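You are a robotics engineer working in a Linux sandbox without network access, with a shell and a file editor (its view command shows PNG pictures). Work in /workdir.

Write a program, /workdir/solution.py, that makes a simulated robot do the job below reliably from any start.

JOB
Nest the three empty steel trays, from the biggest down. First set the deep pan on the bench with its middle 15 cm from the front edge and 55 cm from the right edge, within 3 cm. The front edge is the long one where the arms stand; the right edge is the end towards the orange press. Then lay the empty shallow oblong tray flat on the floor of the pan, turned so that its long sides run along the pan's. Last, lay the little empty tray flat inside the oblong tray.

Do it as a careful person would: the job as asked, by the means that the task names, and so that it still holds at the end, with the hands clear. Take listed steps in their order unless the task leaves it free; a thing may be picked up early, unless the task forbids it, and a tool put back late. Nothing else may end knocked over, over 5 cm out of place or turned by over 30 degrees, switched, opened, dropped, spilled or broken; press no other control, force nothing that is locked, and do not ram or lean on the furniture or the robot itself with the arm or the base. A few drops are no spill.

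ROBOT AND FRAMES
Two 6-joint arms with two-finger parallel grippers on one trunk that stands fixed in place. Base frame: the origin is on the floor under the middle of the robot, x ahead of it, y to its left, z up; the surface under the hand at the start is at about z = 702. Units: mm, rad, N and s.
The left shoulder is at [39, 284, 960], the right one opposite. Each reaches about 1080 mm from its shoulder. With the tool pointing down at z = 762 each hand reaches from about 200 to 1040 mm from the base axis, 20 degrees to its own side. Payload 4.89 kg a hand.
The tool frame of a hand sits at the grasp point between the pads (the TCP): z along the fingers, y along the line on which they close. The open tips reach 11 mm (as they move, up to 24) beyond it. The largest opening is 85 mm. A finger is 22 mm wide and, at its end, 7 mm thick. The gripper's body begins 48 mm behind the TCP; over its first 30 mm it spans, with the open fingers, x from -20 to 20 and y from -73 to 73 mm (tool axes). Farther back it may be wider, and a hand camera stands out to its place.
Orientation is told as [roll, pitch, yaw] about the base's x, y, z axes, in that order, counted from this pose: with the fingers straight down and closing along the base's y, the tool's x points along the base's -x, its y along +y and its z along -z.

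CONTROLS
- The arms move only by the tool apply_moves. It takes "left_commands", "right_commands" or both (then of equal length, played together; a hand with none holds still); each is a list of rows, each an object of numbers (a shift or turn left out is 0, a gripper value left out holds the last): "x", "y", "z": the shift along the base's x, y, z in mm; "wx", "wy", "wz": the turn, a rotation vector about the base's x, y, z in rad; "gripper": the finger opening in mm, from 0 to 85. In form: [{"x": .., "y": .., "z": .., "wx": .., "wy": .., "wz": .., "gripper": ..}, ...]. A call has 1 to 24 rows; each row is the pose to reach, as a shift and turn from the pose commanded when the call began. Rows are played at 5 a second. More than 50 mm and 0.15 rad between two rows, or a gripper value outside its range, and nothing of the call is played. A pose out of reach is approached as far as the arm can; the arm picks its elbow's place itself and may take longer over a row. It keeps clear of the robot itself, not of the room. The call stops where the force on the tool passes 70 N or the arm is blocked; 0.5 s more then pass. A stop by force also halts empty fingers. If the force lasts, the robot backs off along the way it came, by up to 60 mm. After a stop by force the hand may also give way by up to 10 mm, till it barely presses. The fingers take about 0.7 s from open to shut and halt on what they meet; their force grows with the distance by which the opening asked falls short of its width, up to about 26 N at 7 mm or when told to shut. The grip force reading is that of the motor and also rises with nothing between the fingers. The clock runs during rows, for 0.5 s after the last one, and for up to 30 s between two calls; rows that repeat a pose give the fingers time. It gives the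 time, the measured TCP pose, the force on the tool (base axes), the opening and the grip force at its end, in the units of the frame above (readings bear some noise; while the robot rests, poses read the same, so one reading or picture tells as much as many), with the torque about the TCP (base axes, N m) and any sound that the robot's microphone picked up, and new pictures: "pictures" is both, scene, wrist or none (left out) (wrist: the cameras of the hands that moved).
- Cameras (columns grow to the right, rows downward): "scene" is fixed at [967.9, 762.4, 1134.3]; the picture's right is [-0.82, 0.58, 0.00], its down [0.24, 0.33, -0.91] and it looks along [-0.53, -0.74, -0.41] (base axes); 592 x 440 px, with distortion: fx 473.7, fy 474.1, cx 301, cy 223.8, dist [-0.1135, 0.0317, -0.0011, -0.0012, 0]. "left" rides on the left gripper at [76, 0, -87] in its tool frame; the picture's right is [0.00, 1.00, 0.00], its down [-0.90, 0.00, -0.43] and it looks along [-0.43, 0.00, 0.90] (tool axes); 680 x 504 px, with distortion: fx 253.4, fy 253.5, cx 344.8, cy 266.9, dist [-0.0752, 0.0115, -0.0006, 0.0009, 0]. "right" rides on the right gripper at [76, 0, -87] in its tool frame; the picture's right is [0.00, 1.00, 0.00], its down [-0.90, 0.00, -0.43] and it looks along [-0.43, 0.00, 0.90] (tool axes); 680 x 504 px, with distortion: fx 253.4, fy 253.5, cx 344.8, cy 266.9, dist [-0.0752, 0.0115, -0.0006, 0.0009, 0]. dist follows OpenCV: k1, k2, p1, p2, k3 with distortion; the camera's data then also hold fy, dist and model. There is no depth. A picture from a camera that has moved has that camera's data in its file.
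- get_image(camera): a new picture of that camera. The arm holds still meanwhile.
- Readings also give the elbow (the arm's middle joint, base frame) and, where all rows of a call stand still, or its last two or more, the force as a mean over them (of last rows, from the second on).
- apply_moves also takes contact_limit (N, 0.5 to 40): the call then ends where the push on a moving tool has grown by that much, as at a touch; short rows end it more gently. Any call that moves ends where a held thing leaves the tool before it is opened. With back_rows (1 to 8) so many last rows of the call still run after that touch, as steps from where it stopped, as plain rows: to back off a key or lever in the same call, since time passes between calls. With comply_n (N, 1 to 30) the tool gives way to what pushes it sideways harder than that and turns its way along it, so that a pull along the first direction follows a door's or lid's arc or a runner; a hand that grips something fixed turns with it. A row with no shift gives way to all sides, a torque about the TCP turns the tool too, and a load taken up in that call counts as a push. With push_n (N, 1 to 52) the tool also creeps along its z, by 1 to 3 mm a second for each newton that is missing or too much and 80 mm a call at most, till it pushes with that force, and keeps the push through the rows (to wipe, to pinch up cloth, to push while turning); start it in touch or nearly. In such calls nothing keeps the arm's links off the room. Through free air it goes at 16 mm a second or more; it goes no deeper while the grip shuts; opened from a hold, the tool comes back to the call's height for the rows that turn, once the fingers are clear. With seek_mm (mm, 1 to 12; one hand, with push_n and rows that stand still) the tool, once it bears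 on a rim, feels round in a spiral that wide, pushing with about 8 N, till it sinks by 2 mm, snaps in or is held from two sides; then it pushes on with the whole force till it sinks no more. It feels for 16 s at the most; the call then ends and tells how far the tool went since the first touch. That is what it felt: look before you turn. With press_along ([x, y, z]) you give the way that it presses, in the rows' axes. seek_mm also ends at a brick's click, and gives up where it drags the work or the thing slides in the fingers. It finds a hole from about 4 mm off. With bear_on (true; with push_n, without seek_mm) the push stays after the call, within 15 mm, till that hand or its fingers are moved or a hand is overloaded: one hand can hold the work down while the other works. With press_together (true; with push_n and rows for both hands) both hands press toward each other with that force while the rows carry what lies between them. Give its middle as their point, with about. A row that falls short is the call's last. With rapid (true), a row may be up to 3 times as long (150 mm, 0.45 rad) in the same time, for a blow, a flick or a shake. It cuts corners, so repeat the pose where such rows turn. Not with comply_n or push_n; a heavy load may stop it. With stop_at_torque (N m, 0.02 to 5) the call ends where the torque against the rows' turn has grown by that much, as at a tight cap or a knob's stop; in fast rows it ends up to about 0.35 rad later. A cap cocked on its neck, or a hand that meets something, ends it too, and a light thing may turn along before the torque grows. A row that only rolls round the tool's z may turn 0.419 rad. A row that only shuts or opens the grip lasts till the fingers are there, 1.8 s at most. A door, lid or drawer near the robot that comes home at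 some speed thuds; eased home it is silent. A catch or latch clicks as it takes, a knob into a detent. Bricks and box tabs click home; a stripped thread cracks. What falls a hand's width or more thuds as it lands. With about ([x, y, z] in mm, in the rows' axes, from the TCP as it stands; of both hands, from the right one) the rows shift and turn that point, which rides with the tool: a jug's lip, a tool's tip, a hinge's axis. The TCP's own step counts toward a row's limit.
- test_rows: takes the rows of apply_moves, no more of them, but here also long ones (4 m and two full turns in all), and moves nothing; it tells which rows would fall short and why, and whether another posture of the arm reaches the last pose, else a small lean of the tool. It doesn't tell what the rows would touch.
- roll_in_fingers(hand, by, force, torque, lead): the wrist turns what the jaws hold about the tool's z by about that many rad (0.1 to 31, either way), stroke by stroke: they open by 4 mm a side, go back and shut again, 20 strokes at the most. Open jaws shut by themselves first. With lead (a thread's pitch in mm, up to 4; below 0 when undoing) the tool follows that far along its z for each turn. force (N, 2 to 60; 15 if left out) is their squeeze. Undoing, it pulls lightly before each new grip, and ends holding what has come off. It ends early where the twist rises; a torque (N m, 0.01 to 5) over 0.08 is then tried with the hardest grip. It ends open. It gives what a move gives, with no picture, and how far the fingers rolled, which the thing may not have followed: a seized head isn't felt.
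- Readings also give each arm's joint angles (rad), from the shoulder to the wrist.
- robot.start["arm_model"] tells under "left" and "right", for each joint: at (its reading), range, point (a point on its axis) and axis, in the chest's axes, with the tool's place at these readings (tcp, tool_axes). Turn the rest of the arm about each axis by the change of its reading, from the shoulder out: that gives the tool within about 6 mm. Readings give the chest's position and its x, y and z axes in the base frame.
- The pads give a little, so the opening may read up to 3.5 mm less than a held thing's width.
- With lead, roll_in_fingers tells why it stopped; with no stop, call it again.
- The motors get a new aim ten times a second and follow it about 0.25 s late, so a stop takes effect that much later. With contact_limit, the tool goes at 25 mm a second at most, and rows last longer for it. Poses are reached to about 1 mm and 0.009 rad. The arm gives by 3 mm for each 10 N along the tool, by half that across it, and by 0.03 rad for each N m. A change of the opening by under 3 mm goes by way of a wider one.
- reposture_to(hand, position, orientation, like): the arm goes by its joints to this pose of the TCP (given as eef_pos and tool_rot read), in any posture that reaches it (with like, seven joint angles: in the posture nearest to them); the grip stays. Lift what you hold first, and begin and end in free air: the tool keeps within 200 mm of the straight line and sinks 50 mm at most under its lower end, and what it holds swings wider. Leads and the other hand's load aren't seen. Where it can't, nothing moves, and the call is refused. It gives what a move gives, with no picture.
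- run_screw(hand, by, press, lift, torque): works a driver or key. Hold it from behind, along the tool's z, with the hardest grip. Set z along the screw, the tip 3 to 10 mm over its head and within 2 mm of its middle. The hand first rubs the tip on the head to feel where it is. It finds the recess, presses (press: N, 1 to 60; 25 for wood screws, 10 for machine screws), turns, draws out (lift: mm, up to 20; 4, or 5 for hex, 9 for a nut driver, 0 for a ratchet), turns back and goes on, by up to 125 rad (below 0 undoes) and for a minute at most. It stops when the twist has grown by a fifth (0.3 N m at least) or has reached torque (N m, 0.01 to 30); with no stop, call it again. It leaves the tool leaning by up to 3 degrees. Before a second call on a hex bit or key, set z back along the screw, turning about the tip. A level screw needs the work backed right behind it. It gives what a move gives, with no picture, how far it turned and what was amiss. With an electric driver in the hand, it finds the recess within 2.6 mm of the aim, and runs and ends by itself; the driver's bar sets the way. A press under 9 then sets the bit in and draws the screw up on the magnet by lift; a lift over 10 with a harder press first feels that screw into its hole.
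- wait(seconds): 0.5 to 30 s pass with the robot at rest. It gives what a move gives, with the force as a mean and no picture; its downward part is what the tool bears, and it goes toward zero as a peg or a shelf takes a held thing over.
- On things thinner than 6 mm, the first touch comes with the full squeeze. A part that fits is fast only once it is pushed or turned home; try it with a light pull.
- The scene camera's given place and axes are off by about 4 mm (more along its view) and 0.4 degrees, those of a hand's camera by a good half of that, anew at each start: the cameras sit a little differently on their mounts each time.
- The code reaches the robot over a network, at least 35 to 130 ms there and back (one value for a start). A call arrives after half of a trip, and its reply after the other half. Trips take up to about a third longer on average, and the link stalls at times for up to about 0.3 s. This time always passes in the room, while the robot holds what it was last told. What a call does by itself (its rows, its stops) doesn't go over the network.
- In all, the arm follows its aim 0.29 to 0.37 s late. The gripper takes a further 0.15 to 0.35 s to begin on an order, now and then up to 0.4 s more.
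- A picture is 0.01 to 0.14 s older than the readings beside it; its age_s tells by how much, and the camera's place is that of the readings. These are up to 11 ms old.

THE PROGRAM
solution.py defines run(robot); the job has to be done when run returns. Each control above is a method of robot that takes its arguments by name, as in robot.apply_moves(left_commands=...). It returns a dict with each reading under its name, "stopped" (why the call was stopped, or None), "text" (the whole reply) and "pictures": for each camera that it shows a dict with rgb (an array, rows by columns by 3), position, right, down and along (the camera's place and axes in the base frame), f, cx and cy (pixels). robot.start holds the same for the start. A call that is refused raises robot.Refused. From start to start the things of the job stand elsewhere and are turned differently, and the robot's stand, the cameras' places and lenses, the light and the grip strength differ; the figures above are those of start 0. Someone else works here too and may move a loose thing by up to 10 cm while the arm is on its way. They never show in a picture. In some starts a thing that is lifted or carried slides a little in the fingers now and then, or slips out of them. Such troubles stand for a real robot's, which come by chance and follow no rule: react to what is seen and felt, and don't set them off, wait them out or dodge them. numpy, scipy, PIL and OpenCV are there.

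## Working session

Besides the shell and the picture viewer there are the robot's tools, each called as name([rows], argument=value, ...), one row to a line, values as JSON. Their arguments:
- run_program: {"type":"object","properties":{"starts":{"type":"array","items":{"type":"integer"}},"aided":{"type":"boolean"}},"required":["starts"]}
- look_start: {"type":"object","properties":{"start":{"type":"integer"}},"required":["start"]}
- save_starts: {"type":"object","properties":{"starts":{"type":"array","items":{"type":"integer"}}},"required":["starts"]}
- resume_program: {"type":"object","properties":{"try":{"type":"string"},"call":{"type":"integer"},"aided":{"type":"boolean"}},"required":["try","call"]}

Start 0 reads:
time_s: 0.0
left_eef_pos: [580.4, 203.9, 936.5]
left_tool_rot: [0.0, 0.0, 0.0]
left_contact_force: [0.2, -0.2, 0.8]
left_moment: [-0.01, -0.02, -0.01]
left_grip_width: 85.3
left_gripper_force: 0.0
left_joint angles: [0.154, 0.251, 0.0, 1.834, 2.086, 1.571, 0.154]
left_elbow: [162.7, 397.8, 1374.8]
right_eef_pos: [599.7, -370.6, 1001.1]
right_tool_rot: [0.0, 0.0, 0.0]
right_contact_force: [0.0, 0.2, -0.5]
right_moment: [-0.02, -0.01, -0.02]
right_grip_width: 85.1
right_gripper_force: 0.0
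right_joint angles: [-0.159, 0.138, 0.0, 1.792, 1.93, 1.571, -0.159]
right_elbow: [119.4, -423.8, 1381.9]
chest position: [-0.0, 0.0, 959.9]
chest axes: [[1.0, 0.0, 0.0], [0.0, 1.0, 0.0], [0.0, 0.0, 1.0]]
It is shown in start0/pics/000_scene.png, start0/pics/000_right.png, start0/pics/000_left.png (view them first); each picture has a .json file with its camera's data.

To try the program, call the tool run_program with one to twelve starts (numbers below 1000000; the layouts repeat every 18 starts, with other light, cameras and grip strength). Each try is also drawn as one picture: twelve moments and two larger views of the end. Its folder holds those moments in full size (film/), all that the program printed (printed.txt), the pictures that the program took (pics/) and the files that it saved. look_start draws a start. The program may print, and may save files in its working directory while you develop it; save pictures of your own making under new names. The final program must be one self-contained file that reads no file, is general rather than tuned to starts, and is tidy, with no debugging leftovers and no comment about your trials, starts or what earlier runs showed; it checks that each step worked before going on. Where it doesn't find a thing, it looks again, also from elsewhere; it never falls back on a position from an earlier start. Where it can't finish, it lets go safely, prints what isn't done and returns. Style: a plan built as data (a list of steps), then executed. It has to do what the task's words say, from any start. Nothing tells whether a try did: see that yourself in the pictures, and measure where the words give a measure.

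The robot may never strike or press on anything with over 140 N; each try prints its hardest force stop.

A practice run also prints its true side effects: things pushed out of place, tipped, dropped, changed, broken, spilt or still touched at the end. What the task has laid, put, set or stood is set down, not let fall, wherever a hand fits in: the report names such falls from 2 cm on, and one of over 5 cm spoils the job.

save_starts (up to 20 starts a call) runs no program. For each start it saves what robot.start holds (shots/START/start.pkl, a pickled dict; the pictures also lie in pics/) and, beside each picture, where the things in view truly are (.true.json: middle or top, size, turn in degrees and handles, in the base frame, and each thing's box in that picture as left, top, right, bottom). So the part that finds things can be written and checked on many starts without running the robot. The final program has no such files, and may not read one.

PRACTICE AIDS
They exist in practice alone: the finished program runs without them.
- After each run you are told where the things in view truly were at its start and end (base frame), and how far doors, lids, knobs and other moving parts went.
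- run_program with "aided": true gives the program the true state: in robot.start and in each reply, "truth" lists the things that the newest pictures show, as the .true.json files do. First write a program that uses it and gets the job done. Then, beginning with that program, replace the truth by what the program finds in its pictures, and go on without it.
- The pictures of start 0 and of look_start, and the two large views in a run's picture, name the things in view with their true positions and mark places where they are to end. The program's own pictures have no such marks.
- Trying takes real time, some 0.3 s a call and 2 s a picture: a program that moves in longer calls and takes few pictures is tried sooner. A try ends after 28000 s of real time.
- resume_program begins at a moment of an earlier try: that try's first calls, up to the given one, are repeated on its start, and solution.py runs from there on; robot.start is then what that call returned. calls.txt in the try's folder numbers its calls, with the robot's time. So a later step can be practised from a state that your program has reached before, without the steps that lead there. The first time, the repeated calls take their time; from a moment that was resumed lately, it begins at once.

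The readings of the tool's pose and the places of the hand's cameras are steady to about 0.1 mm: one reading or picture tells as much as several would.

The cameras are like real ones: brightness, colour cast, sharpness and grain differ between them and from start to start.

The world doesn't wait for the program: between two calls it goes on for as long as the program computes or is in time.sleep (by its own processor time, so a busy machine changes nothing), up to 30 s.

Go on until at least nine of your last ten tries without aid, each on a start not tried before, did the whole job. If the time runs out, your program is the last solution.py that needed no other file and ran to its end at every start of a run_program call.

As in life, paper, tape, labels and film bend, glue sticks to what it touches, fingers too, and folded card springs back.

```bash
cd /workdir; ls -laR . | head -50; cat start0/pics/*.json; nproc; python3 -V
```

```text
.:
total 16
drwxr-xr-x  4 agent agent 4096 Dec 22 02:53 .
drwxr-xr-x 22 root  root  4096 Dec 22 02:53 ..
drwxr-xr-x  2 agent agent 4096 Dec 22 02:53 pics
drwxr-xr-x  3 agent agent 4096 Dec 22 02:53 start0

./pics:
total 8
drwxr-xr-x 2 agent agent 4096 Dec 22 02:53 .
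drwxr-xr-x 4 agent agent 4096 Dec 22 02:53 ..

./start0:
total 12
drwxr-xr-x 3 agent agent 4096 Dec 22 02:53 .
drwxr-xr-x 4 agent agent 4096 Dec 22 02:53 ..
drwxr-xr-x 2 agent agent 4096 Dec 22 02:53 pics

./start0/pics:
total 1156
drwxr-xr-x 2 agent agent   4096 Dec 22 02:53 .
drwxr-xr-x 3 agent agent   4096 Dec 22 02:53 ..
-rw-r--r-- 1 agent agent    273 Jan  1  1970 000_left.json
-rw-r--r-- 1 agent agent 399024 Jan  1  1970 000_left.png
-rw-r--r-- 1 agent agent    274 Jan  1  1970 000_right.json
-rw-r--r-- 1 agent agent 407166 Jan  1  1970 000_right.png
-rw-r--r-- 1 agent agent    276 Jan  1  1970 000_scene.json
-rw-r--r-- 1 agent agent 351820 Jan  1  1970 000_scene.png
{"position": [504.3, 202.8, 1023.2], "right": [0.0001, 1.0, -0.0006], "down": [0.9024, 0.0002, 0.4311], "along": [0.4311, -0.0006, -0.9024], "f": 253.4, "cx": 344.8, "cy": 266.9, "fy": 253.5, "dist": [-0.0752, 0.0115, -0.0006, 0.0009, 0], "model": "radial", "age_s": 0.042}{"position": [524.5, -370.7, 1087.3], "right": [-0.0001, 1.0, -0.0004], "down": [0.9022, 0.0003, 0.4312], "along": [0.4312, -0.0003, -0.9022], "f": 253.4, "cx": 344.8, "cy": 266.9, "fy": 253.5, "dist": [-0.0752, 0.0115, -0.0006, 0.0009, 0], "model": "radial", "age_s": 0.04}{"position": [967.9, 762.4, 1134.3], "right": [-0.8155, 0.5787, 0.0], "down": [0.2359, 0.3323, -0.9132], "along": [-0.5285, -0.7447, -0.4075], "f": 473.7, "cx": 301.0, "cy": 223.8, "fy": 474.1, "dist": [-0.1135, 0.0317, -0.0011, -0.0012, 0], "model": "radial", "age_s": 0.042}2
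Python 3.13.15
```

View /workdir/start0/pics/000_scene.png

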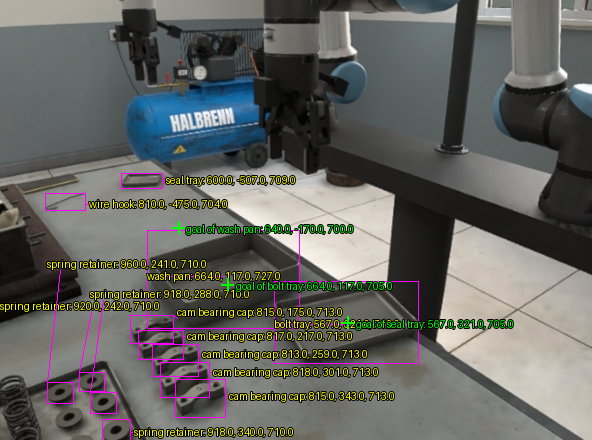

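View /workdir/start0/pics/000_right.png

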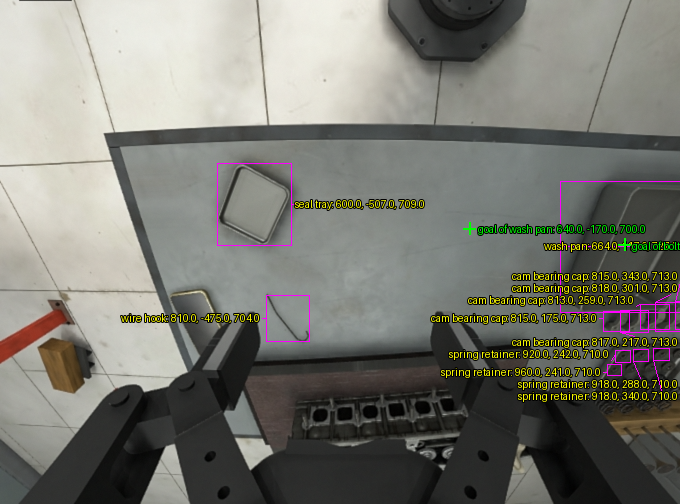

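View /workdir/start0/pics/000_left.png

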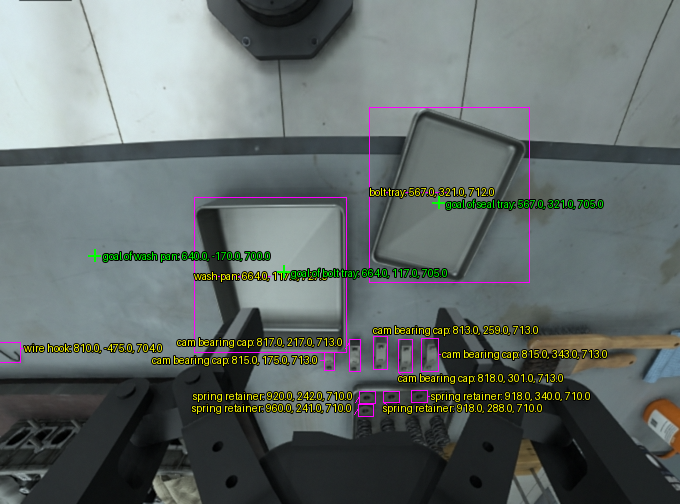

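save_starts(starts=[0,1,2,3,4,5,6,7,8,9,10,11,12,13,14,15,16,17])

```text
shots/0: start.pkl, pics/000_scene.true.json, pics/000_right.true.json, pics/000_left.true.json
shots/1: start.pkl, pics/000_scene.true.json, pics/000_right.true.json, pics/000_left.true.json
shots/2: start.pkl, pics/000_scene.true.json, pics/000_right.true.json, pics/000_left.true.json
shots/3: start.pkl, pics/000_scene.true.json, pics/000_right.true.json, pics/000_left.true.json
shots/4: start.pkl, pics/000_scene.true.json, pics/000_right.true.json, pics/000_left.true.json
shots/5: start.pkl, pics/000_scene.true.json, pics/000_right.true.json, pics/000_left.true.json
shots/6: start.pkl, pics/000_scene.true.json, pics/000_right.true.json, pics/000_left.true.json
shots/7: start.pkl, pics/000_scene.true.json, pics/000_right.true.json, pics/000_left.true.json
shots/8: start.pkl, pics/000_scene.true.json, pics/000_right.true.json, pics/000_left.true.json
shots/9: start.pkl, pics/000_scene.true.json, pics/000_right.true.json, pics/000_left.true.json
shots/10: start.pkl, pics/000_scene.true.json, pics/000_right.true.json, pics/000_left.true.json
shots/11: start.pkl, pics/000_scene.true.json, pics/000_right.true.json, pics/000_left.true.json
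shots/12: start.pkl, pics/000_scene.true.json, pics/000_right.true.json, pics/000_left.true.json
shots/13: start.pkl, pics/000_scene.true.json, pics/000_right.true.json, pics/000_left.true.json
shots/14: start.pkl, pics/000_scene.true.json, pics/000_right.true.json, pics/000_left.true.json
shots/15: start.pkl, pics/000_scene.true.json, pics/000_right.true.json, pics/000_left.true.json
shots/16: start.pkl, pics/000_scene.true.json, pics/000_right.true.json, pics/000_left.true.json
shots/17: start.pkl, pics/000_scene.true.json, pics/000_right.true.json, pics/000_left.true.json
```

```bash
cd /workdir; ls -R shots/0; cat shots/0/pics/000_right.true.json; echo; python3 -c "
import pickle
s=pickle.load(open('shots/0/start.pkl','rb'))
for k,v in s.items():
    if k=='pictures':
        for c,p in v.items(): print(c,{a:(b if a!='rgb' else b.shape) for a,b in p.items()})
    else: print(k,repr(v))
"; pip list 2>/dev/null
```

```text
shots/0:
pics
start.pkl

shots/0/pics:
000_left.json
000_left.png
000_left.true.json
000_right.json
000_right.png
000_right.true.json
000_scene.json
000_scene.png
000_scene.true.json
{"time_s": 0.0, "things": [{"name": "wash pan", "centre": [664.0, 117.0, 727.0], "size": [210.0, 170.0, 50.0], "yaw": -180.0, "tilt": 0, "foot_top_z": [702.0, 752.0], "box": [560, 181, 706, 312]}, {"name": "bare front strip", "top": [620.0, 0.0, 702.0], "size": [260.0, 1360.0], "yaw": -180.0}, {"name": "bolt tray", "centre": [567.0, 321.0, 712.0], "size": [185.0, 135.0, 20.0], "yaw": -14.0, "tilt": 0, "foot_top_z": [702.0, 722.0]}, {"name": "wash pan", "top": [664.0, 117.0, 705.0], "size": [198.0, 158.0], "yaw": -180.0}, {"name": "seal tray", "centre": [600.0, -507.0, 709.0], "size": [100.0, 85.0, 14.0], "yaw": 150.0, "tilt": 0, "foot_top_z": [702.0, 716.0], "box": [217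, 163, 291, 245]}, {"name": "bolt tray", "top": [567.0, 321.0, 705.0], "size": [173.0, 123.0], "yaw": -14.0}, {"name": "cam bearing cap", "centre": [815.0, 175.0, 713.0], "size": [58.0, 16.0, 22.0], "yaw": 180.0, "tilt": 0, "foot_top_z": [702.0, 724.0], "box": [603, 311, 629, 331]}, {"name": "cam bearing cap", "centre": [817.0, 217.0, 713.0], "size": [58.0, 16.0, 22.0], "yaw": 179.0, "tilt": 0, "foot_top_z": [702.0, 724.0], "box": [620, 310, 648, 332]}, {"name": "cam bearing cap", "centre": [813.0, 259.0, 713.0], "size": [58.0, 16.0, 22.0], "yaw": 179.0, "tilt": 0, "foot_top_z": [702.0, 724.0], "box": [640, 304, 669, 329]}, {"name": "cam bearing cap", "centre": [818.0, 301.0, 713.0], "size": [58.0, 16.0, 22.0], "yaw": -179.0, "tilt": 0, "foot_top_z": [702.0, 724.0], "box": [655, 302, 685, 331]}, {"name": "cam bearing cap", "centre": [815.0, 343.0, 713.0], "size": [58.0, 16.0, 22.0], "yaw": -178.0, "tilt": 0, "foot_top_z": [702.0, 724.0], "box": [675, 301, 705, 329]}, {"name": "wire hook", "centre": [810.0, -475.0, 704.0], "size": [125.0, 35.0, 6.0], "yaw": -155.0, "tilt": 0, "foot_top_z": [701.0, 707.0], "box": [266, 295, 309, 341]}, {"name": "spring retainer", "centre": [920.0, 242.0, 710.0], "size": [30.0, 30.0, 8.0], "yaw": -180.0, "tilt": 0, "foot_top_z": [706.0, 714.0], "box": [615, 350, 630, 362]}, {"name": "spring retainer", "centre": [918.0, 288.0, 710.0], "size": [30.0, 30.0, 8.0], "yaw": -180.0, "tilt": 0, "foot_top_z": [706.0, 714.0], "box": [633, 349, 648, 361]}, {"name": "spring retainer", "centre": [918.0, 340.0, 710.0], "size": [30.0, 30.0, 8.0], "yaw": -180.0, "tilt": 0, "foot_top_z": [706.0, 714.0], "box": [653, 348, 669, 360]}, {"name": "spring retainer", "centre": [960.0, 241.0, 710.0], "size": [30.0, 30.0, 8.0], "yaw": -180.0, "tilt": 0, "foot_top_z":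 [706.0, 714.0], "box": [607, 364, 621, 375]}]}
stopped None
text 'time_s: 0.0\nleft_eef_pos: [580.4, 203.9, 936.5]\nleft_tool_rot: [0.0, 0.0, 0.0]\nleft_contact_force: [0.2, -0.2, 0.8]\nleft_moment: [-0.01, -0.02, -0.01]\nleft_grip_width: 85.3\nleft_gripper_force: 0.0\nleft_joint angles: [0.154, 0.251, 0.0, 1.834, 2.086, 1.571, 0.154]\nleft_elbow: [162.7, 397.8, 1374.8]\nright_eef_pos: [599.7, -370.6, 1001.1]\nright_tool_rot: [0.0, 0.0, 0.0]\nright_contact_force: [0.0, 0.2, -0.5]\nright_moment: [-0.02, -0.01, -0.02]\nright_grip_width: 85.1\nright_gripper_force: 0.0\nright_joint angles: [-0.159, 0.138, 0.0, 1.792, 1.93, 1.571, -0.159]\nright_elbow: [119.4, -423.8, 1381.9]\nchest position: [-0.0, 0.0, 959.9]\nchest axes: [[1.0, 0.0, 0.0], [0.0, 1.0, 0.0], [0.0, 0.0, 1.0]]'
time_s 0.0
left_eef_pos [580.4, 203.9, 936.5]
left_tool_rot [0.0, 0.0, 0.0]
left_contact_force [0.2, -0.2, 0.8]
left_moment [-0.01, -0.02, -0.01]
left_grip_width 85.3
left_gripper_force 0.0
left_joint angles [0.154, 0.251, 0.0, 1.834, 2.086, 1.571, 0.154]
left_elbow [162.7, 397.8, 1374.8]
right_eef_pos [599.7, -370.6, 1001.1]
right_tool_rot [0.0, 0.0, 0.0]
right_contact_force [0.0, 0.2, -0.5]
right_moment [-0.02, -0.01, -0.02]
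right_grip_width 85.1
right_gripper_force 0.0
right_joint angles [-0.159, 0.138, 0.0, 1.792, 1.93, 1.571, -0.159]
right_elbow [119.4, -423.8, 1381.9]
chest position [-0.0, 0.0, 959.9]
chest axes [[1.0, 0.0, 0.0], [0.0, 1.0, 0.0], [0.0, 0.0, 1.0]]
scene {'position': array([ 967.9,  762.4, 1134.3]), 'right': array([-0.8155,  0.5787,  0.    ]), 'down': array([ 0.2359,  0.3323, -0.9132]), 'along': array([-0.5285, -0.7447, -0.4075]), 'f': 473.7, 'cx': 301.0, 'cy': 223.8, 'fy': 474.1, 'dist': array([-0.1135,  0.0317, -0.0011, -0.0012,  0.    ]), 'model': 'radial', 'age_s': 0.042, 'rgb': (440, 592, 3)}
right {'position': array([ 524.5, -370.7, 1087.3]), 'right': array([-1.e-04,  1.e+00, -4.e-04]), 'down': array([9.022e-01, 3.000e-04, 4.312e-01]), 'along': array([ 4.312e-01, -3.000e-04, -9.022e-01]), 'f': 253.4, 'cx': 344.8, 'cy': 266.9, 'fy': 253.5, 'dist': array([-0.0752,  0.0115, -0.0006,  0.0009,  0.    ]), 'model': 'radial', 'age_s': 0.04, 'rgb': (504, 680, 3)}
left {'position': array([ 504.3,  202.8, 1023.2]), 'right': array([ 1.e-04,  1.e+00, -6.e-04]), 'down': array([9.024e-01, 2.000e-04, 4.311e-01]), 'along': array([ 4.311e-01, -6.000e-04, -9.024e-01]), 'f': 253.4, 'cx': 344.8, 'cy': 266.9, 'fy': 253.5, 'dist': array([-0.0752,  0.0115, -0.0006,  0.0009,  0.    ]), 'model': 'radial', 'age_s': 0.042, 'rgb': (504, 680, 3)}
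arm_model {'left': {'at': [0.15394, 0.25168, 0.0, 1.83399, 2.08602, 1.57045, 0.15411], 'range': [[-2.96706, 2.96706], [-1.65806, 1.95477], [0.0, 0.0], [0.03491, 2.86234], [-1.15192, 4.76475], [-2.96706, 2.96706], [-3.05433, 3.05433]], 'point': [[60.0, 420.0, 0.0], [38.9, 283.6, 0.0], [38.9, 283.6, 0.0], [163.5, 396.9, 411.6], [500.7, 344.6, 218.5], [481.2, 219.1, 218.5], [580.0, 203.7, 118.6]], 'axis': [[0.0, 0.0, -1.0], [0.1533, 0.9882, 0.0], [0.0, 0.0, 0.0], [0.1533, 0.9882, 0.0], [-0.1533, -0.9882, 0.0], [0.9882, -0.1533, 0.0003], [-0.0003, 0.0003, 1.0]], 'slides': [False, False, False, False, False, False, False], 'tcp': [580.1, 203.7, -23.5], 'tool_axes': [[-1.0, -0.0002, -0.0003], [-0.0002, 1.0, -0.0003], [0.0003, -0.0003, -1.0]]}, 'right': {'at': [-0.15865, 0.13753, 0.0, 1.79315, 1.93068, 1.5708, -0.15865], 'range': [[-2.96706, 2.96706], [-1.65806, 1.95477], [0.0, 0.0], [0.03491, 2.86234], [-1.15192, 4.76475], [-2.96706, 2.96706], [-3.05433, 3.05433]], 'point': [[60.0, -420.0, 0.0], [81.8, -283.7, 0.0], [81.8, -283.7, 0.0], [118.6, -422.3, 421.0], [480.9, -480.3, 283.0], [501.0, -354.9, 283.0], [599.7, -370.7, 183.0]], 'axis': [[0.0, 0.0, 1.0], [0.158, 0.9874, 0.0], [0.0, 0.0, 0.0], [0.158, 0.9874, 0.0], [-0.158, -0.9874, 0.0], [-0.9874, 0.158, -0.0001], [0.0001, 0.0, -1.0]], 'slides': [False, False, False, False, False, False, False], 'tcp': [599.7, -370.7, 40.9], 'tool_axes': [[-1.0, 0.0, -0.0001], [0.0, 1.0, 0.0], [0.0001, 0.0, -1.0]]}}
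```

```bash
cd /workdir; cat > summ.py <<'E'
import json,pickle,glob,sys
for s in range(18):
    T={}
    for c in ['scene','left','right']:
        for t in json.load(open(f'shots/{s}/pics/000_{c}.true.json'))['things']:
            T[(t['name'],'top' in t, tuple(t.get('centre',t.get('top'))))]=t
    st=pickle.load(open(f'shots/{s}/start.pkl','rb'))
    print('==',s,st['left_eef_pos'],st['right_eef_pos'],st['left_tool_rot'],st['chest position'],st['pictures']['scene']['position'],st['pictures']['left']['f'],st['pictures']['left']['rgb'].shape)
    for k,t in T.items():
        if k[0] in('wash pan','bolt tray','seal tray') and k[1]: continue
        if k[0] in('spring retainer',):continue
        print('   ',t['name'],k[2],t['size'],t['yaw'],t.get('tilt'),t.get('foot_top_z'))
E
python3 summ.py
python3 -c "
from PIL import Image
for g in range(3):
  im=Image.new('RGB',(680*3,504*4))
  for i in range(6):
    s=g*6+i
    for j,c in enumerate(['right','left']):
      im.paste(Image.open(f'shots/{s}/pics/000_{c}.png'),((i%3)*680,((i//3)*2+j)*504))
  im.save(f'm{g}.png')
"
```

```text
== 0 [580.4, 203.9, 936.5] [599.7, -370.6, 1001.1] [0.0, 0.0, 0.0] [-0.0, 0.0, 959.9] [ 967.9  762.4 1134.3] 253.4 (504, 680, 3)
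    wash pan (664.0, 117.0, 727.0) [210.0, 170.0, 50.0] -180.0 0 [702.0, 752.0]
    bare front strip (620.0, 0.0, 702.0) [260.0, 1360.0] -180.0 None None
    bolt tray (567.0, 321.0, 712.0) [185.0, 135.0, 20.0] -14.0 0 [702.0, 722.0]
    seal tray (600.0, -507.0, 709.0) [100.0, 85.0, 14.0] 150.0 0 [702.0, 716.0]
    cam bearing cap (815.0, 175.0, 713.0) [58.0, 16.0, 22.0] 180.0 0 [702.0, 724.0]
    cam bearing cap (817.0, 217.0, 713.0) [58.0, 16.0, 22.0] 179.0 0 [702.0, 724.0]
    cam bearing cap (813.0, 259.0, 713.0) [58.0, 16.0, 22.0] 179.0 0 [702.0, 724.0]
    cam bearing cap (818.0, 301.0, 713.0) [58.0, 16.0, 22.0] -179.0 0 [702.0, 724.0]
    cam bearing cap (815.0, 343.0, 713.0) [58.0, 16.0, 22.0] -178.0 0 [702.0, 724.0]
    wire hook (810.0, -475.0, 704.0) [125.0, 35.0, 6.0] -155.0 0 [701.0, 707.0]
== 1 [686.9, 291.8, 1034.0] [524.9, -197.0, 989.3] [0.0, 0.0, 0.0] [0.0, -0.1, 960.1] [1529.7 -119.9 1222.4] 253.4 (504, 680, 3)
    wash pan (596.0, 251.0, 727.0) [210.0, 170.0, 50.0] 180.0 0 [702.0, 752.0]
    bare front strip (620.0, 50.0, 702.0) [260.0, 1360.0] 180.0 None None
    bolt tray (638.0, 516.0, 712.0) [185.0, 135.0, 20.0] -76.0 0 [702.0, 722.0]
    seal tray (561.0, -473.0, 709.0) [100.0, 85.0, 14.0] -89.0 0 [702.0, 716.0]
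    cam bearing cap (813.0, 309.0, 713.0) [58.0, 16.0, 22.0] 179.0 0 [702.0, 724.0]
    cam bearing cap (817.0, 267.0, 713.0) [58.0, 16.0, 22.0] 179.0 0 [702.0, 724.0]
    cam bearing cap (818.0, 351.0, 713.0) [58.0, 16.0, 22.0] -179.0 0 [702.0, 724.0]
    cam bearing cap (815.0, 225.0, 713.0) [58.0, 16.0, 22.0] 180.0 0 [702.0, 724.0]
    cam bearing cap (816.0, 393.0, 713.0) [58.0, 16.0, 22.0] -178.0 0 [702.0, 724.0]
== 2 [612.0, 344.5, 1006.9] [546.9, -122.8, 994.2] [0.0, 0.0, 0.0] [0.2, 0.1, 960.0] [  24.5 -718.1 1230. ] 253.4 (504, 680, 3)
    wash pan (547.0, 172.0, 727.0) [210.0, 170.0, 50.0] 180.0 0 [702.0, 752.0]
    bare front strip (570.0, 100.0, 702.0) [260.0, 1360.0] 180.0 None None
    bolt tray (526.0, 450.0, 712.0) [185.0, 135.0, 20.0] -146.0 0 [702.0, 722.0]
    seal tray (590.0, -334.0, 709.0) [100.0, 85.0, 14.0] 145.0 0 [702.0, 716.0]
    cam bearing cap (763.0, 359.0, 713.0) [58.0, 16.0, 22.0] 179.0 0 [702.0, 724.0]
    cam bearing cap (768.0, 317.0, 713.0) [58.0, 16.0, 22.0] 179.0 0 [702.0, 724.0]
    cam bearing cap (768.0, 401.0, 713.0) [58.0, 16.0, 22.0] -179.0 0 [702.0, 724.0]
    cam bearing cap (765.0, 275.0, 713.0) [58.0, 16.0, 22.0] 180.0 0 [702.0, 724.0]
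    cam bearing cap (766.0, 443.0, 713.0) [58.0, 16.0, 22.0] -178.0 0 [702.0, 724.0]
== 3 [597.2, 213.0, 986.5] [597.0, -373.2, 975.6] [0.0, 0.0, 0.0] [0.0, -0.2, 960.0] [1763.6  124.6 1272.8] 253.4 (504, 680, 3)
    wash pan (558.0, 74.0, 727.0) [210.0, 170.0, 50.0] -180.0 0 [702.0, 752.0]
    bare front strip (570.0, 0.0, 702.0) [260.0, 1360.0] -180.0 None None
    bolt tray (542.0, 363.0, 712.0) [185.0, 135.0, 20.0] 30.0 0 [702.0, 722.0]
    seal tray (494.0, -513.0, 709.0) [100.0, 85.0, 14.0] 128.0 0 [702.0, 716.0]
    cam bearing cap (767.0, 217.0, 713.0) [58.0, 16.0, 22.0] 179.0 0 [702.0, 724.0]
    cam bearing cap (763.0, 259.0, 713.0) [58.0, 16.0, 22.0] 179.0 0 [702.0, 724.0]
    cam bearing cap (765.0, 175.0, 713.0) [58.0, 16.0, 22.0] 180.0 0 [702.0, 724.0]
    cam bearing cap (768.0, 301.0, 713.0) [58.0, 16.0, 22.0] -179.0 0 [702.0, 724.0]
    wire hook (760.0, -475.0, 704.0) [125.0, 35.0, 6.0] -155.0 0 [701.0, 707.0]
    cam bearing cap (765.0, 343.0, 713.0) [58.0, 16.0, 22.0] -178.0 0 [702.0, 724.0]
== 4 [696.0, 292.2, 961.4] [568.8, -251.6, 998.1] [0.0, 0.0, 0.0] [0.0, -0.1, 959.9] [1393.9  688.9 1114.7] 253.4 (504, 680, 3)
    wash pan (653.0, 204.0, 727.0) [210.0, 170.0, 50.0] 180.0 0 [702.0, 752.0]
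    bare front strip (670.0, 50.0, 702.0) [260.0, 1360.0] 180.0 None None
    bolt tray (633.0, 546.0, 712.0) [185.0, 135.0, 20.0] 171.0 0 [702.0, 722.0]
    seal tray (685.0, -464.0, 709.0) [100.0, 85.0, 14.0] -73.0 0 [702.0, 716.0]
    cam bearing cap (863.0, 309.0, 713.0) [58.0, 16.0, 22.0] 179.0 0 [702.0, 724.0]
    cam bearing cap (867.0, 267.0, 713.0) [58.0, 16.0, 22.0] 179.0 0 [702.0, 724.0]
    cam bearing cap (868.0, 351.0, 713.0) [58.0, 16.0, 22.0] -179.0 0 [702.0, 724.0]
    cam bearing cap (865.0, 225.0, 713.0) [58.0, 16.0, 22.0] 180.0 0 [702.0, 724.0]
    cam bearing cap (866.0, 393.0, 713.0) [58.0, 16.0, 22.0] -178.0 0 [702.0, 724.0]
== 5 [528.6, 186.5, 995.8] [685.3, -377.2, 936.4] [0.0, 0.0, 0.0] [0.1, 0.1, 960.1] [1744.3 -353.5 1339.7] 253.4 (504, 680, 3)
    wash pan (516.0, 126.0, 727.0) [210.0, 170.0, 50.0] -180.0 0 [702.0, 752.0]
    bare front strip (570.0, 0.0, 702.0) [260.0, 1360.0] -180.0 None None
    bolt tray (606.0, 356.0, 712.0) [185.0, 135.0, 20.0] -2.0 0 [702.0, 722.0]
    seal tray (494.0, -534.0, 709.0) [100.0, 85.0, 14.0] -115.0 0 [702.0, 716.0]
    wire hook (760.0, -475.0, 704.0) [125.0, 35.0, 6.0] -155.0 0 [701.0, 707.0]Traceback (most recent call last):
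  File "/workdir/summ.py", line 12, in <module>
    print('   ',t['name'],k[2],t['size'],t['yaw'],t.get('tilt'),t.get('foot_top_z'))
                               ~^^^^^^^^
KeyError: 'size'
```

```bash
cd /workdir; cat > summ.py <<'E'
import json,pickle,glob,sys
for s in range(18):
    T={}
    for c in ['scene','left','right']:
        for t in json.load(open(f'shots/{s}/pics/000_{c}.true.json'))['things']:
            T[(t['name'],'top' in t, tuple(t.get('centre',t.get('top',[0]))))]=t
    st=pickle.load(open(f'shots/{s}/start.pkl','rb'))
    print('==',s,st['left_eef_pos'],st['right_eef_pos'],st['pictures']['scene']['position'],st['pictures']['left']['f'],st['pictures']['left']['rgb'].shape)
    caps=[]
    for k,t in T.items():
        if k[0] in('wash pan','bolt tray','seal tray') and k[1]: continue
        if k[0] in('spring retainer',):continue
        if k[0]=='cam bearing cap': caps.append(k[2][:2]);continue
        if 'size' not in t: print('   ',t);continue
        print('   ',t['name'],k[2],t['size'],t['yaw'],t.get('tilt'))
    print('    caps',sorted(caps))
E
python3 summ.py | tail -n +30
```

```text
    bolt tray (633.0, 546.0, 712.0) [185.0, 135.0, 20.0] 171.0 0
    seal tray (685.0, -464.0, 709.0) [100.0, 85.0, 14.0] -73.0 0
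    caps [(863.0, 309.0), (865.0, 225.0), (866.0, 393.0), (867.0, 267.0), (868.0, 351.0)]
== 5 [528.6, 186.5, 995.8] [685.3, -377.2, 936.4] [1744.3 -353.5 1339.7] 253.4 (504, 680, 3)
    wash pan (516.0, 126.0, 727.0) [210.0, 170.0, 50.0] -180.0 0
    bare front strip (570.0, 0.0, 702.0) [260.0, 1360.0] -180.0 None
    bolt tray (606.0, 356.0, 712.0) [185.0, 135.0, 20.0] -2.0 0
    seal tray (494.0, -534.0, 709.0) [100.0, 85.0, 14.0] -115.0 0
    wire hook (760.0, -475.0, 704.0) [125.0, 35.0, 6.0] -155.0 0
    {'name': 'seventh valve guide', 'centre': [1008.0, -361.0, 839.0], 'moves': 'slides', 'axis': [0.0, 0.0, -1.0], 'now': 0.0, 'shut_open': [0.0, 1.0]}
    {'name': 'sixth valve guide', 'centre': [1003.0, -314.0, 839.0], 'moves': 'slides', 'axis': [0.0, 0.0, -1.0], 'now': 0.0, 'shut_open': [0.0, 1.0]}
    {'name': 'grey rag', 'centre': [1007.0, -443.0, 834.0], 'corners': [[945.0, -475.0, 822.0], [1074.0, -464.0, 804.0], [1070.0, -412.0, 845.0], [939.0, -429.0, 840.0]], 'top_z': 855.0, 'box': [269, 421, 277, 439]}
    {'name': 'fifth valve guide', 'centre': [998.0, -265.0, 839.0], 'moves': 'slides', 'axis': [0.0, 0.0, -1.0], 'now': 0.0, 'shut_open': [0.0, 1.0]}
    {'name': 'fourth valve guide', 'centre': [993.0, -216.0, 839.0], 'moves': 'slides', 'axis': [0.0, 0.0, -1.0], 'now': 0.0, 'shut_open': [0.0, 1.0]}
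    mobile phone (778.0, -645.0, 706.0) [156.0, 74.0, 9.0] -172.0 0
    cylinder head (1004.0, -235.0, 806.0) [252.0, 455.0, 117.0] -174.0 0
    caps [(765.0, 175.0), (767.0, 217.0)]
== 6 [701.2, 346.1, 953.8] [639.6, -227.0, 991.6] [ 220.5 -780.3 1267.2] 253.4 (504, 680, 3)
    wash pan (574.0, 163.0, 727.0) [210.0, 170.0, 50.0] 180.0 0
    bare front strip (620.0, 0.0, 702.0) [260.0, 1360.0] 180.0 None
    bolt tray (604.0, 513.0, 712.0) [185.0, 135.0, 20.0] -119.0 0
    seal tray (658.0, -348.0, 709.0) [100.0, 85.0, 14.0] -25.0 0
    wire brush (780.0, 625.0, 722.0) [266.0, 30.0, 40.0] -90.0 0
    caps [(813.0, 259.0), (815.0, 175.0), (816.0, 343.0), (817.0, 217.0), (818.0, 301.0)]
== 7 [517.0, 216.8, 1002.8] [534.5, -169.4, 1033.5] [1266.8  828.4 1145.9] 253.4 (504, 680, 3)
    wash pan (625.0, 162.0, 727.0) [210.0, 170.0, 50.0] 180.0 0
    bare front strip (620.0, 50.0, 702.0) [260.0, 1360.0] 180.0 None
    bolt tray (607.0, 567.0, 712.0) [185.0, 135.0, 20.0] -98.0 0
    seal tray (582.0, -502.0, 709.0) [100.0, 85.0, 14.0] 79.0 0
    caps [(813.0, 309.0), (815.0, 225.0), (817.0, 267.0), (818.0, 351.0)]
== 8 [578.8, 214.9, 1011.6] [667.4, -326.2, 938.6] [ -83.5  832.1 1235.2] 253.4 (504, 680, 3)
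    wash pan (550.0, 142.0, 727.0) [210.0, 170.0, 50.0] 180.0 0
    bare front strip (570.0, 50.0, 702.0) [260.0, 1360.0] 180.0 None
    bolt tray (564.0, 464.0, 712.0) [185.0, 135.0, 20.0] -107.0 0
    seal tray (541.0, -523.0, 709.0) [100.0, 85.0, 14.0] -77.0 0
    wire hook (760.0, -425.0, 704.0) [125.0, 35.0, 6.0] -155.0 0
    {'name': 'grey rag', 'centre': [1007.0, -394.0, 834.0], 'corners': [[945.0, -426.0, 822.0], [1074.0, -414.0, 804.0], [1069.0, -363.0, 845.0], [939.0, -379.0, 840.0]], 'top_z': 855.0, 'box': [270, 428, 277, 446]}
    mobile phone (778.0, -595.0, 706.0) [156.0, 74.0, 9.0] -172.0 0
    cylinder head (1004.0, -185.0, 806.0) [252.0, 455.0, 117.0] -174.0 0
    {'name': 'third valve guide', 'centre': [987.0, -118.0, 839.0], 'moves': 'slides', 'axis': [0.0, 0.0, -1.0], 'now': 0.0, 'shut_open': [0.0, 1.0]}
    caps [(763.0, 309.0), (765.0, 225.0), (766.0, 393.0), (767.0, 267.0), (768.0, 351.0)]
== 9 [637.9, 169.7, 970.1] [603.9, -256.4, 965.6] [ 210.7  837.3 1256.1] 253.4 (504, 680, 3)
    wash pan (618.0, 129.0, 727.0) [210.0, 170.0, 50.0] 180.0 0
    bare front strip (620.0, 50.0, 702.0) [260.0, 1360.0] 180.0 None
    bolt tray (553.0, 374.0, 712.0) [185.0, 135.0, 20.0] -80.0 0
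    seal tray (632.0, -509.0, 709.0) [100.0, 85.0, 14.0] 121.0 0
    wire hook (810.0, -425.0, 704.0) [125.0, 35.0, 6.0] -155.0 0
    {'name': 'cream rag', 'centre': [1002.0, -21.0, 838.0], 'corners': [[978.0, -68.0, 833.0], [1062.0, -37.0, 848.0], [1014.0, 30.0, 820.0], [944.0, 5.0, 843.0]], 'top_z': 864.0, 'box': [492, 447, 513, 495]}
    caps [(813.0, 309.0), (815.0, 225.0), (816.0, 393.0), (817.0, 267.0), (818.0, 351.0)]
== 10 [547.7, 327.2, 992.0] [678.5, -298.2, 1037.1] [1470.2  575.  1116.6] 253.4 (504, 680, 3)
    wash pan (789.0, 163.0, 727.0) [210.0, 170.0, 50.0] 180.0 0
    bare front strip (670.0, 100.0, 702.0) [260.0, 1360.0] 180.0 None
    bolt tray (702.0, 445.0, 712.0) [185.0, 135.0, 20.0] -44.0 0
    seal tray (731.0, -355.0, 709.0) [100.0, 85.0, 14.0] 159.0 0
    wire hook (860.0, -375.0, 704.0) [125.0, 35.0, 6.0] -155.0 0
    caps [(863.0, 359.0), (865.0, 275.0), (866.0, 443.0), (868.0, 317.0), (868.0, 401.0)]
== 11 [582.9, 324.8, 1010.2] [701.8, -214.7, 980.5] [1566.6  191.5 1171.7] 253.4 (504, 680, 3)
    wash pan (708.0, 210.0, 727.0) [210.0, 170.0, 50.0] 180.0 0
    bare front strip (670.0, 100.0, 702.0) [260.0, 1360.0] 180.0 None
    bolt tray (693.0, 439.0, 712.0) [185.0, 135.0, 20.0] -73.0 0
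    seal tray (600.0, -479.0, 709.0) [100.0, 85.0, 14.0] 10.0 0
    wire hook (860.0, -375.0, 704.0) [125.0, 35.0, 6.0] -155.0 0
    {'name': 'fifth valve guide', 'centre': [1098.0, -165.0, 839.0], 'moves': 'slides', 'axis': [0.0, 0.0, -1.0], 'now': 0.0, 'shut_open': [0.0, 1.0]}
    {'name': 'sixth valve guide', 'centre': [1103.0, -214.0, 839.0], 'moves': 'slides', 'axis': [0.0, 0.0, -1.0], 'now': 0.0, 'shut_open': [0.0, 1.0]}
    {'name': 'fourth valve guide', 'centre': [1093.0, -117.0, 839.0], 'moves': 'slides', 'axis': [0.0, 0.0, -1.0], 'now': 0.0, 'shut_open': [0.0, 1.0]}
    {'name': 'seventh valve guide', 'centre': [1108.0, -262.0, 839.0], 'moves': 'slides', 'axis': [0.0, 0.0, -1.0], 'now': 0.0, 'shut_open': [0.0, 1.0]}
    caps [(863.0, 359.0), (865.0, 275.0), (866.0, 443.0), (868.0, 317.0), (868.0, 401.0)]
== 12 [599.2, 278.6, 962.4] [623.6, -254.2, 1004.8] [1301.1 -615.1 1192.1] 253.4 (504, 680, 3)
    wash pan (570.0, 143.0, 727.0) [210.0, 170.0, 50.0] 180.0 0
    bare front strip (570.0, 50.0, 702.0) [260.0, 1360.0] 180.0 None
    bolt tray (584.0, 427.0, 712.0) [185.0, 135.0, 20.0] 25.0 0
    seal tray (533.0, -507.0, 709.0) [100.0, 85.0, 14.0] 72.0 0
    wire hook (760.0, -425.0, 704.0) [125.0, 35.0, 6.0] -155.0 0
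    caps [(763.0, 309.0), (765.0, 225.0), (766.0, 393.0), (767.0, 267.0), (768.0, 351.0)]
== 13 [580.1, 267.1, 993.3] [638.2, -299.1, 1008.7] [ -67.8  787.1 1264. ] 253.4 (504, 680, 3)
    wash pan (631.0, 112.0, 727.0) [210.0, 170.0, 50.0] 180.0 0
    bare front strip (570.0, 50.0, 702.0) [260.0, 1360.0] 180.0 None
    bolt tray (546.0, 506.0, 712.0) [185.0, 135.0, 20.0] 5.0 0
    seal tray (535.0, -392.0, 709.0) [100.0, 85.0, 14.0] -133.0 0
    wire hook (760.0, -425.0, 704.0) [125.0, 35.0, 6.0] -155.0 0
    {'name': 'fourth valve guide', 'centre': [993.0, -167.0, 839.0], 'moves': 'slides', 'axis': [0.0, 0.0, -1.0], 'now': 0.0, 'shut_open': [0.0, 1.0], 'box': [416, 423, 425, 435]}
    {'name': 'grey rag', 'centre': [1007.0, -394.0, 834.0], 'corners': [[945.0, -426.0, 822.0], [1074.0, -414.0, 804.0], [1069.0, -363.0, 845.0], [939.0, -379.0, 840.0]], 'top_z': 855.0, 'box': [267, 398, 312, 435]}
    caps [(763.0, 309.0), (765.0, 225.0), (766.0, 393.0), (767.0, 267.0), (768.0, 351.0)]
== 14 [593.9, 295.4, 991.3] [685.3, -348.0, 948.5] [1392.8  439.5 1253.8] 253.4 (504, 680, 3)
    wash pan (624.0, 166.0, 727.0) [210.0, 170.0, 50.0] -180.0 0
    bare front strip (620.0, 50.0, 702.0) [260.0, 1360.0] -180.0 None
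    bolt tray (587.0, 434.0, 712.0) [185.0, 135.0, 20.0] -59.0 0
    seal tray (658.0, -466.0, 709.0) [100.0, 85.0, 14.0] -133.0 0
    wire hook (810.0, -425.0, 704.0) [125.0, 35.0, 6.0] -155.0 0
    mobile phone (828.0, -595.0, 706.0) [156.0, 74.0, 9.0] -172.0 0
    {'name': 'seventh valve guide', 'centre': [1058.0, -311.0, 839.0], 'moves': 'slides', 'axis': [0.0, 0.0, -1.0], 'now': 0.0, 'shut_open': [0.0, 1.0]}
    {'name': 'grey rag', 'centre': [1057.0, -393.0, 834.0], 'corners': [[995.0, -425.0, 822.0], [1124.0, -414.0, 804.0], [1120.0, -362.0, 845.0], [989.0, -379.0, 840.0]], 'top_z': 855.0}
    {'name': 'sixth valve guide', 'centre': [1053.0, -264.0, 839.0], 'moves': 'slides', 'axis': [0.0, 0.0, -1.0], 'now': 0.0, 'shut_open': [0.0, 1.0]}
    caps [(813.0, 309.0), (815.0, 225.0), (815.0, 393.0), (817.0, 267.0), (818.0, 351.0)]
== 15 [541.6, 144.4, 1036.5] [647.7, -311.6, 1012.2] [1314.8  674.7 1134.9] 253.4 (504, 680, 3)
    wash pan (794.0, 68.0, 727.0) [210.0, 170.0, 50.0] 180.0 0
    bare front strip (670.0, 0.0, 702.0) [260.0, 1360.0] 180.0 None
    bolt tray (624.0, 402.0, 712.0) [185.0, 135.0, 20.0] -72.0 0
    seal tray (699.0, -464.0, 709.0) [100.0, 85.0, 14.0] 63.0 0
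    wire hook (860.0, -475.0, 704.0) [125.0, 35.0, 6.0] -155.0 0
    caps []
== 16 [583.9, 218.0, 993.9] [696.2, -222.7, 958.6] [ -68.3  834.3 1208.8] 253.4 (504, 680, 3)
    wash pan (637.0, 203.0, 727.0) [210.0, 170.0, 50.0] 180.0 0
    bare front strip (620.0, 0.0, 702.0) [260.0, 1360.0] 180.0 None
    bolt tray (549.0, 515.0, 712.0) [185.0, 135.0, 20.0] -89.0 0
    seal tray (651.0, -447.0, 709.0) [100.0, 85.0, 14.0] 56.0 0
    {'name': 'cream rag', 'centre': [1002.0, -71.0, 838.0], 'corners': [[978.0, -118.0, 833.0], [1062.0, -87.0, 848.0], [1013.0, -20.0, 820.0], [944.0, -45.0, 843.0]], 'top_z': 864.0, 'box': [418, 422, 476, 475]}
    {'name': 'second valve guide', 'centre': [1032.0, -119.0, 839.0], 'moves': 'slides', 'axis': [0.0, 0.0, -1.0], 'now': 0.0, 'shut_open': [0.0, 1.0], 'box': [411, 451, 419, 458]}
    wire hook (810.0, -475.0, 704.0) [125.0, 35.0, 6.0] -155.0 0
    cylinder head (1054.0, -235.0, 806.0) [252.0, 455.0, 117.0] -174.0 0
    {'name': 'seventh valve guide', 'centre': [1058.0, -362.0, 839.0], 'moves': 'slides', 'axis': [0.0, 0.0, -1.0], 'now': 0.0, 'shut_open': [0.0, 1.0], 'box': [250, 459, 261, 471]}
    caps [(813.0, 259.0), (815.0, 175.0), (816.0, 343.0), (817.0, 217.0), (818.0, 301.0)]
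== 17 [691.1, 259.2, 1024.9] [720.8, -293.5, 987.5] [1477.1  -16.6 1089.4] 253.4 (504, 680, 3)
    wash pan (600.0, 125.0, 727.0) [210.0, 170.0, 50.0] 180.0 0
    bare front strip (620.0, 50.0, 702.0) [260.0, 1360.0] 180.0 None
    bolt tray (633.0, 442.0, 712.0) [185.0, 135.0, 20.0] -4.0 0
    seal tray (581.0, -337.0, 709.0) [100.0, 85.0, 14.0] 144.0 0
    wire hook (810.0, -425.0, 704.0) [125.0, 35.0, 6.0] -155.0 0
    {'name': 'sixth valve guide', 'centre': [1053.0, -264.0, 839.0], 'moves': 'slides', 'axis': [0.0, 0.0, -1.0], 'now': 0.0, 'shut_open': [0.0, 1.0], 'box': [360, 432, 368, 444]}
    {'name': 'fifth valve guide', 'centre': [1048.0, -215.0, 839.0], 'moves': 'slides', 'axis': [0.0, 0.0, -1.0], 'now': 0.0, 'shut_open': [0.0, 1.0], 'box': [390, 429, 400, 442]}
    {'name': 'seventh valve guide', 'centre': [1058.0, -312.0, 839.0], 'moves': 'slides', 'axis': [0.0, 0.0, -1.0], 'now': 0.0, 'shut_open': [0.0, 1.0], 'box': [329, 434, 338, 446]}
    {'name': 'fourth valve guide', 'centre': [1043.0, -167.0, 839.0], 'moves': 'slides', 'axis': [0.0, 0.0, -1.0], 'now': 0.0, 'shut_open': [0.0, 1.0], 'box': [421, 427, 432, 440]}
    caps [(813.0, 309.0), (815.0, 225.0), (816.0, 393.0), (817.0, 267.0), (818.0, 351.0)]
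```

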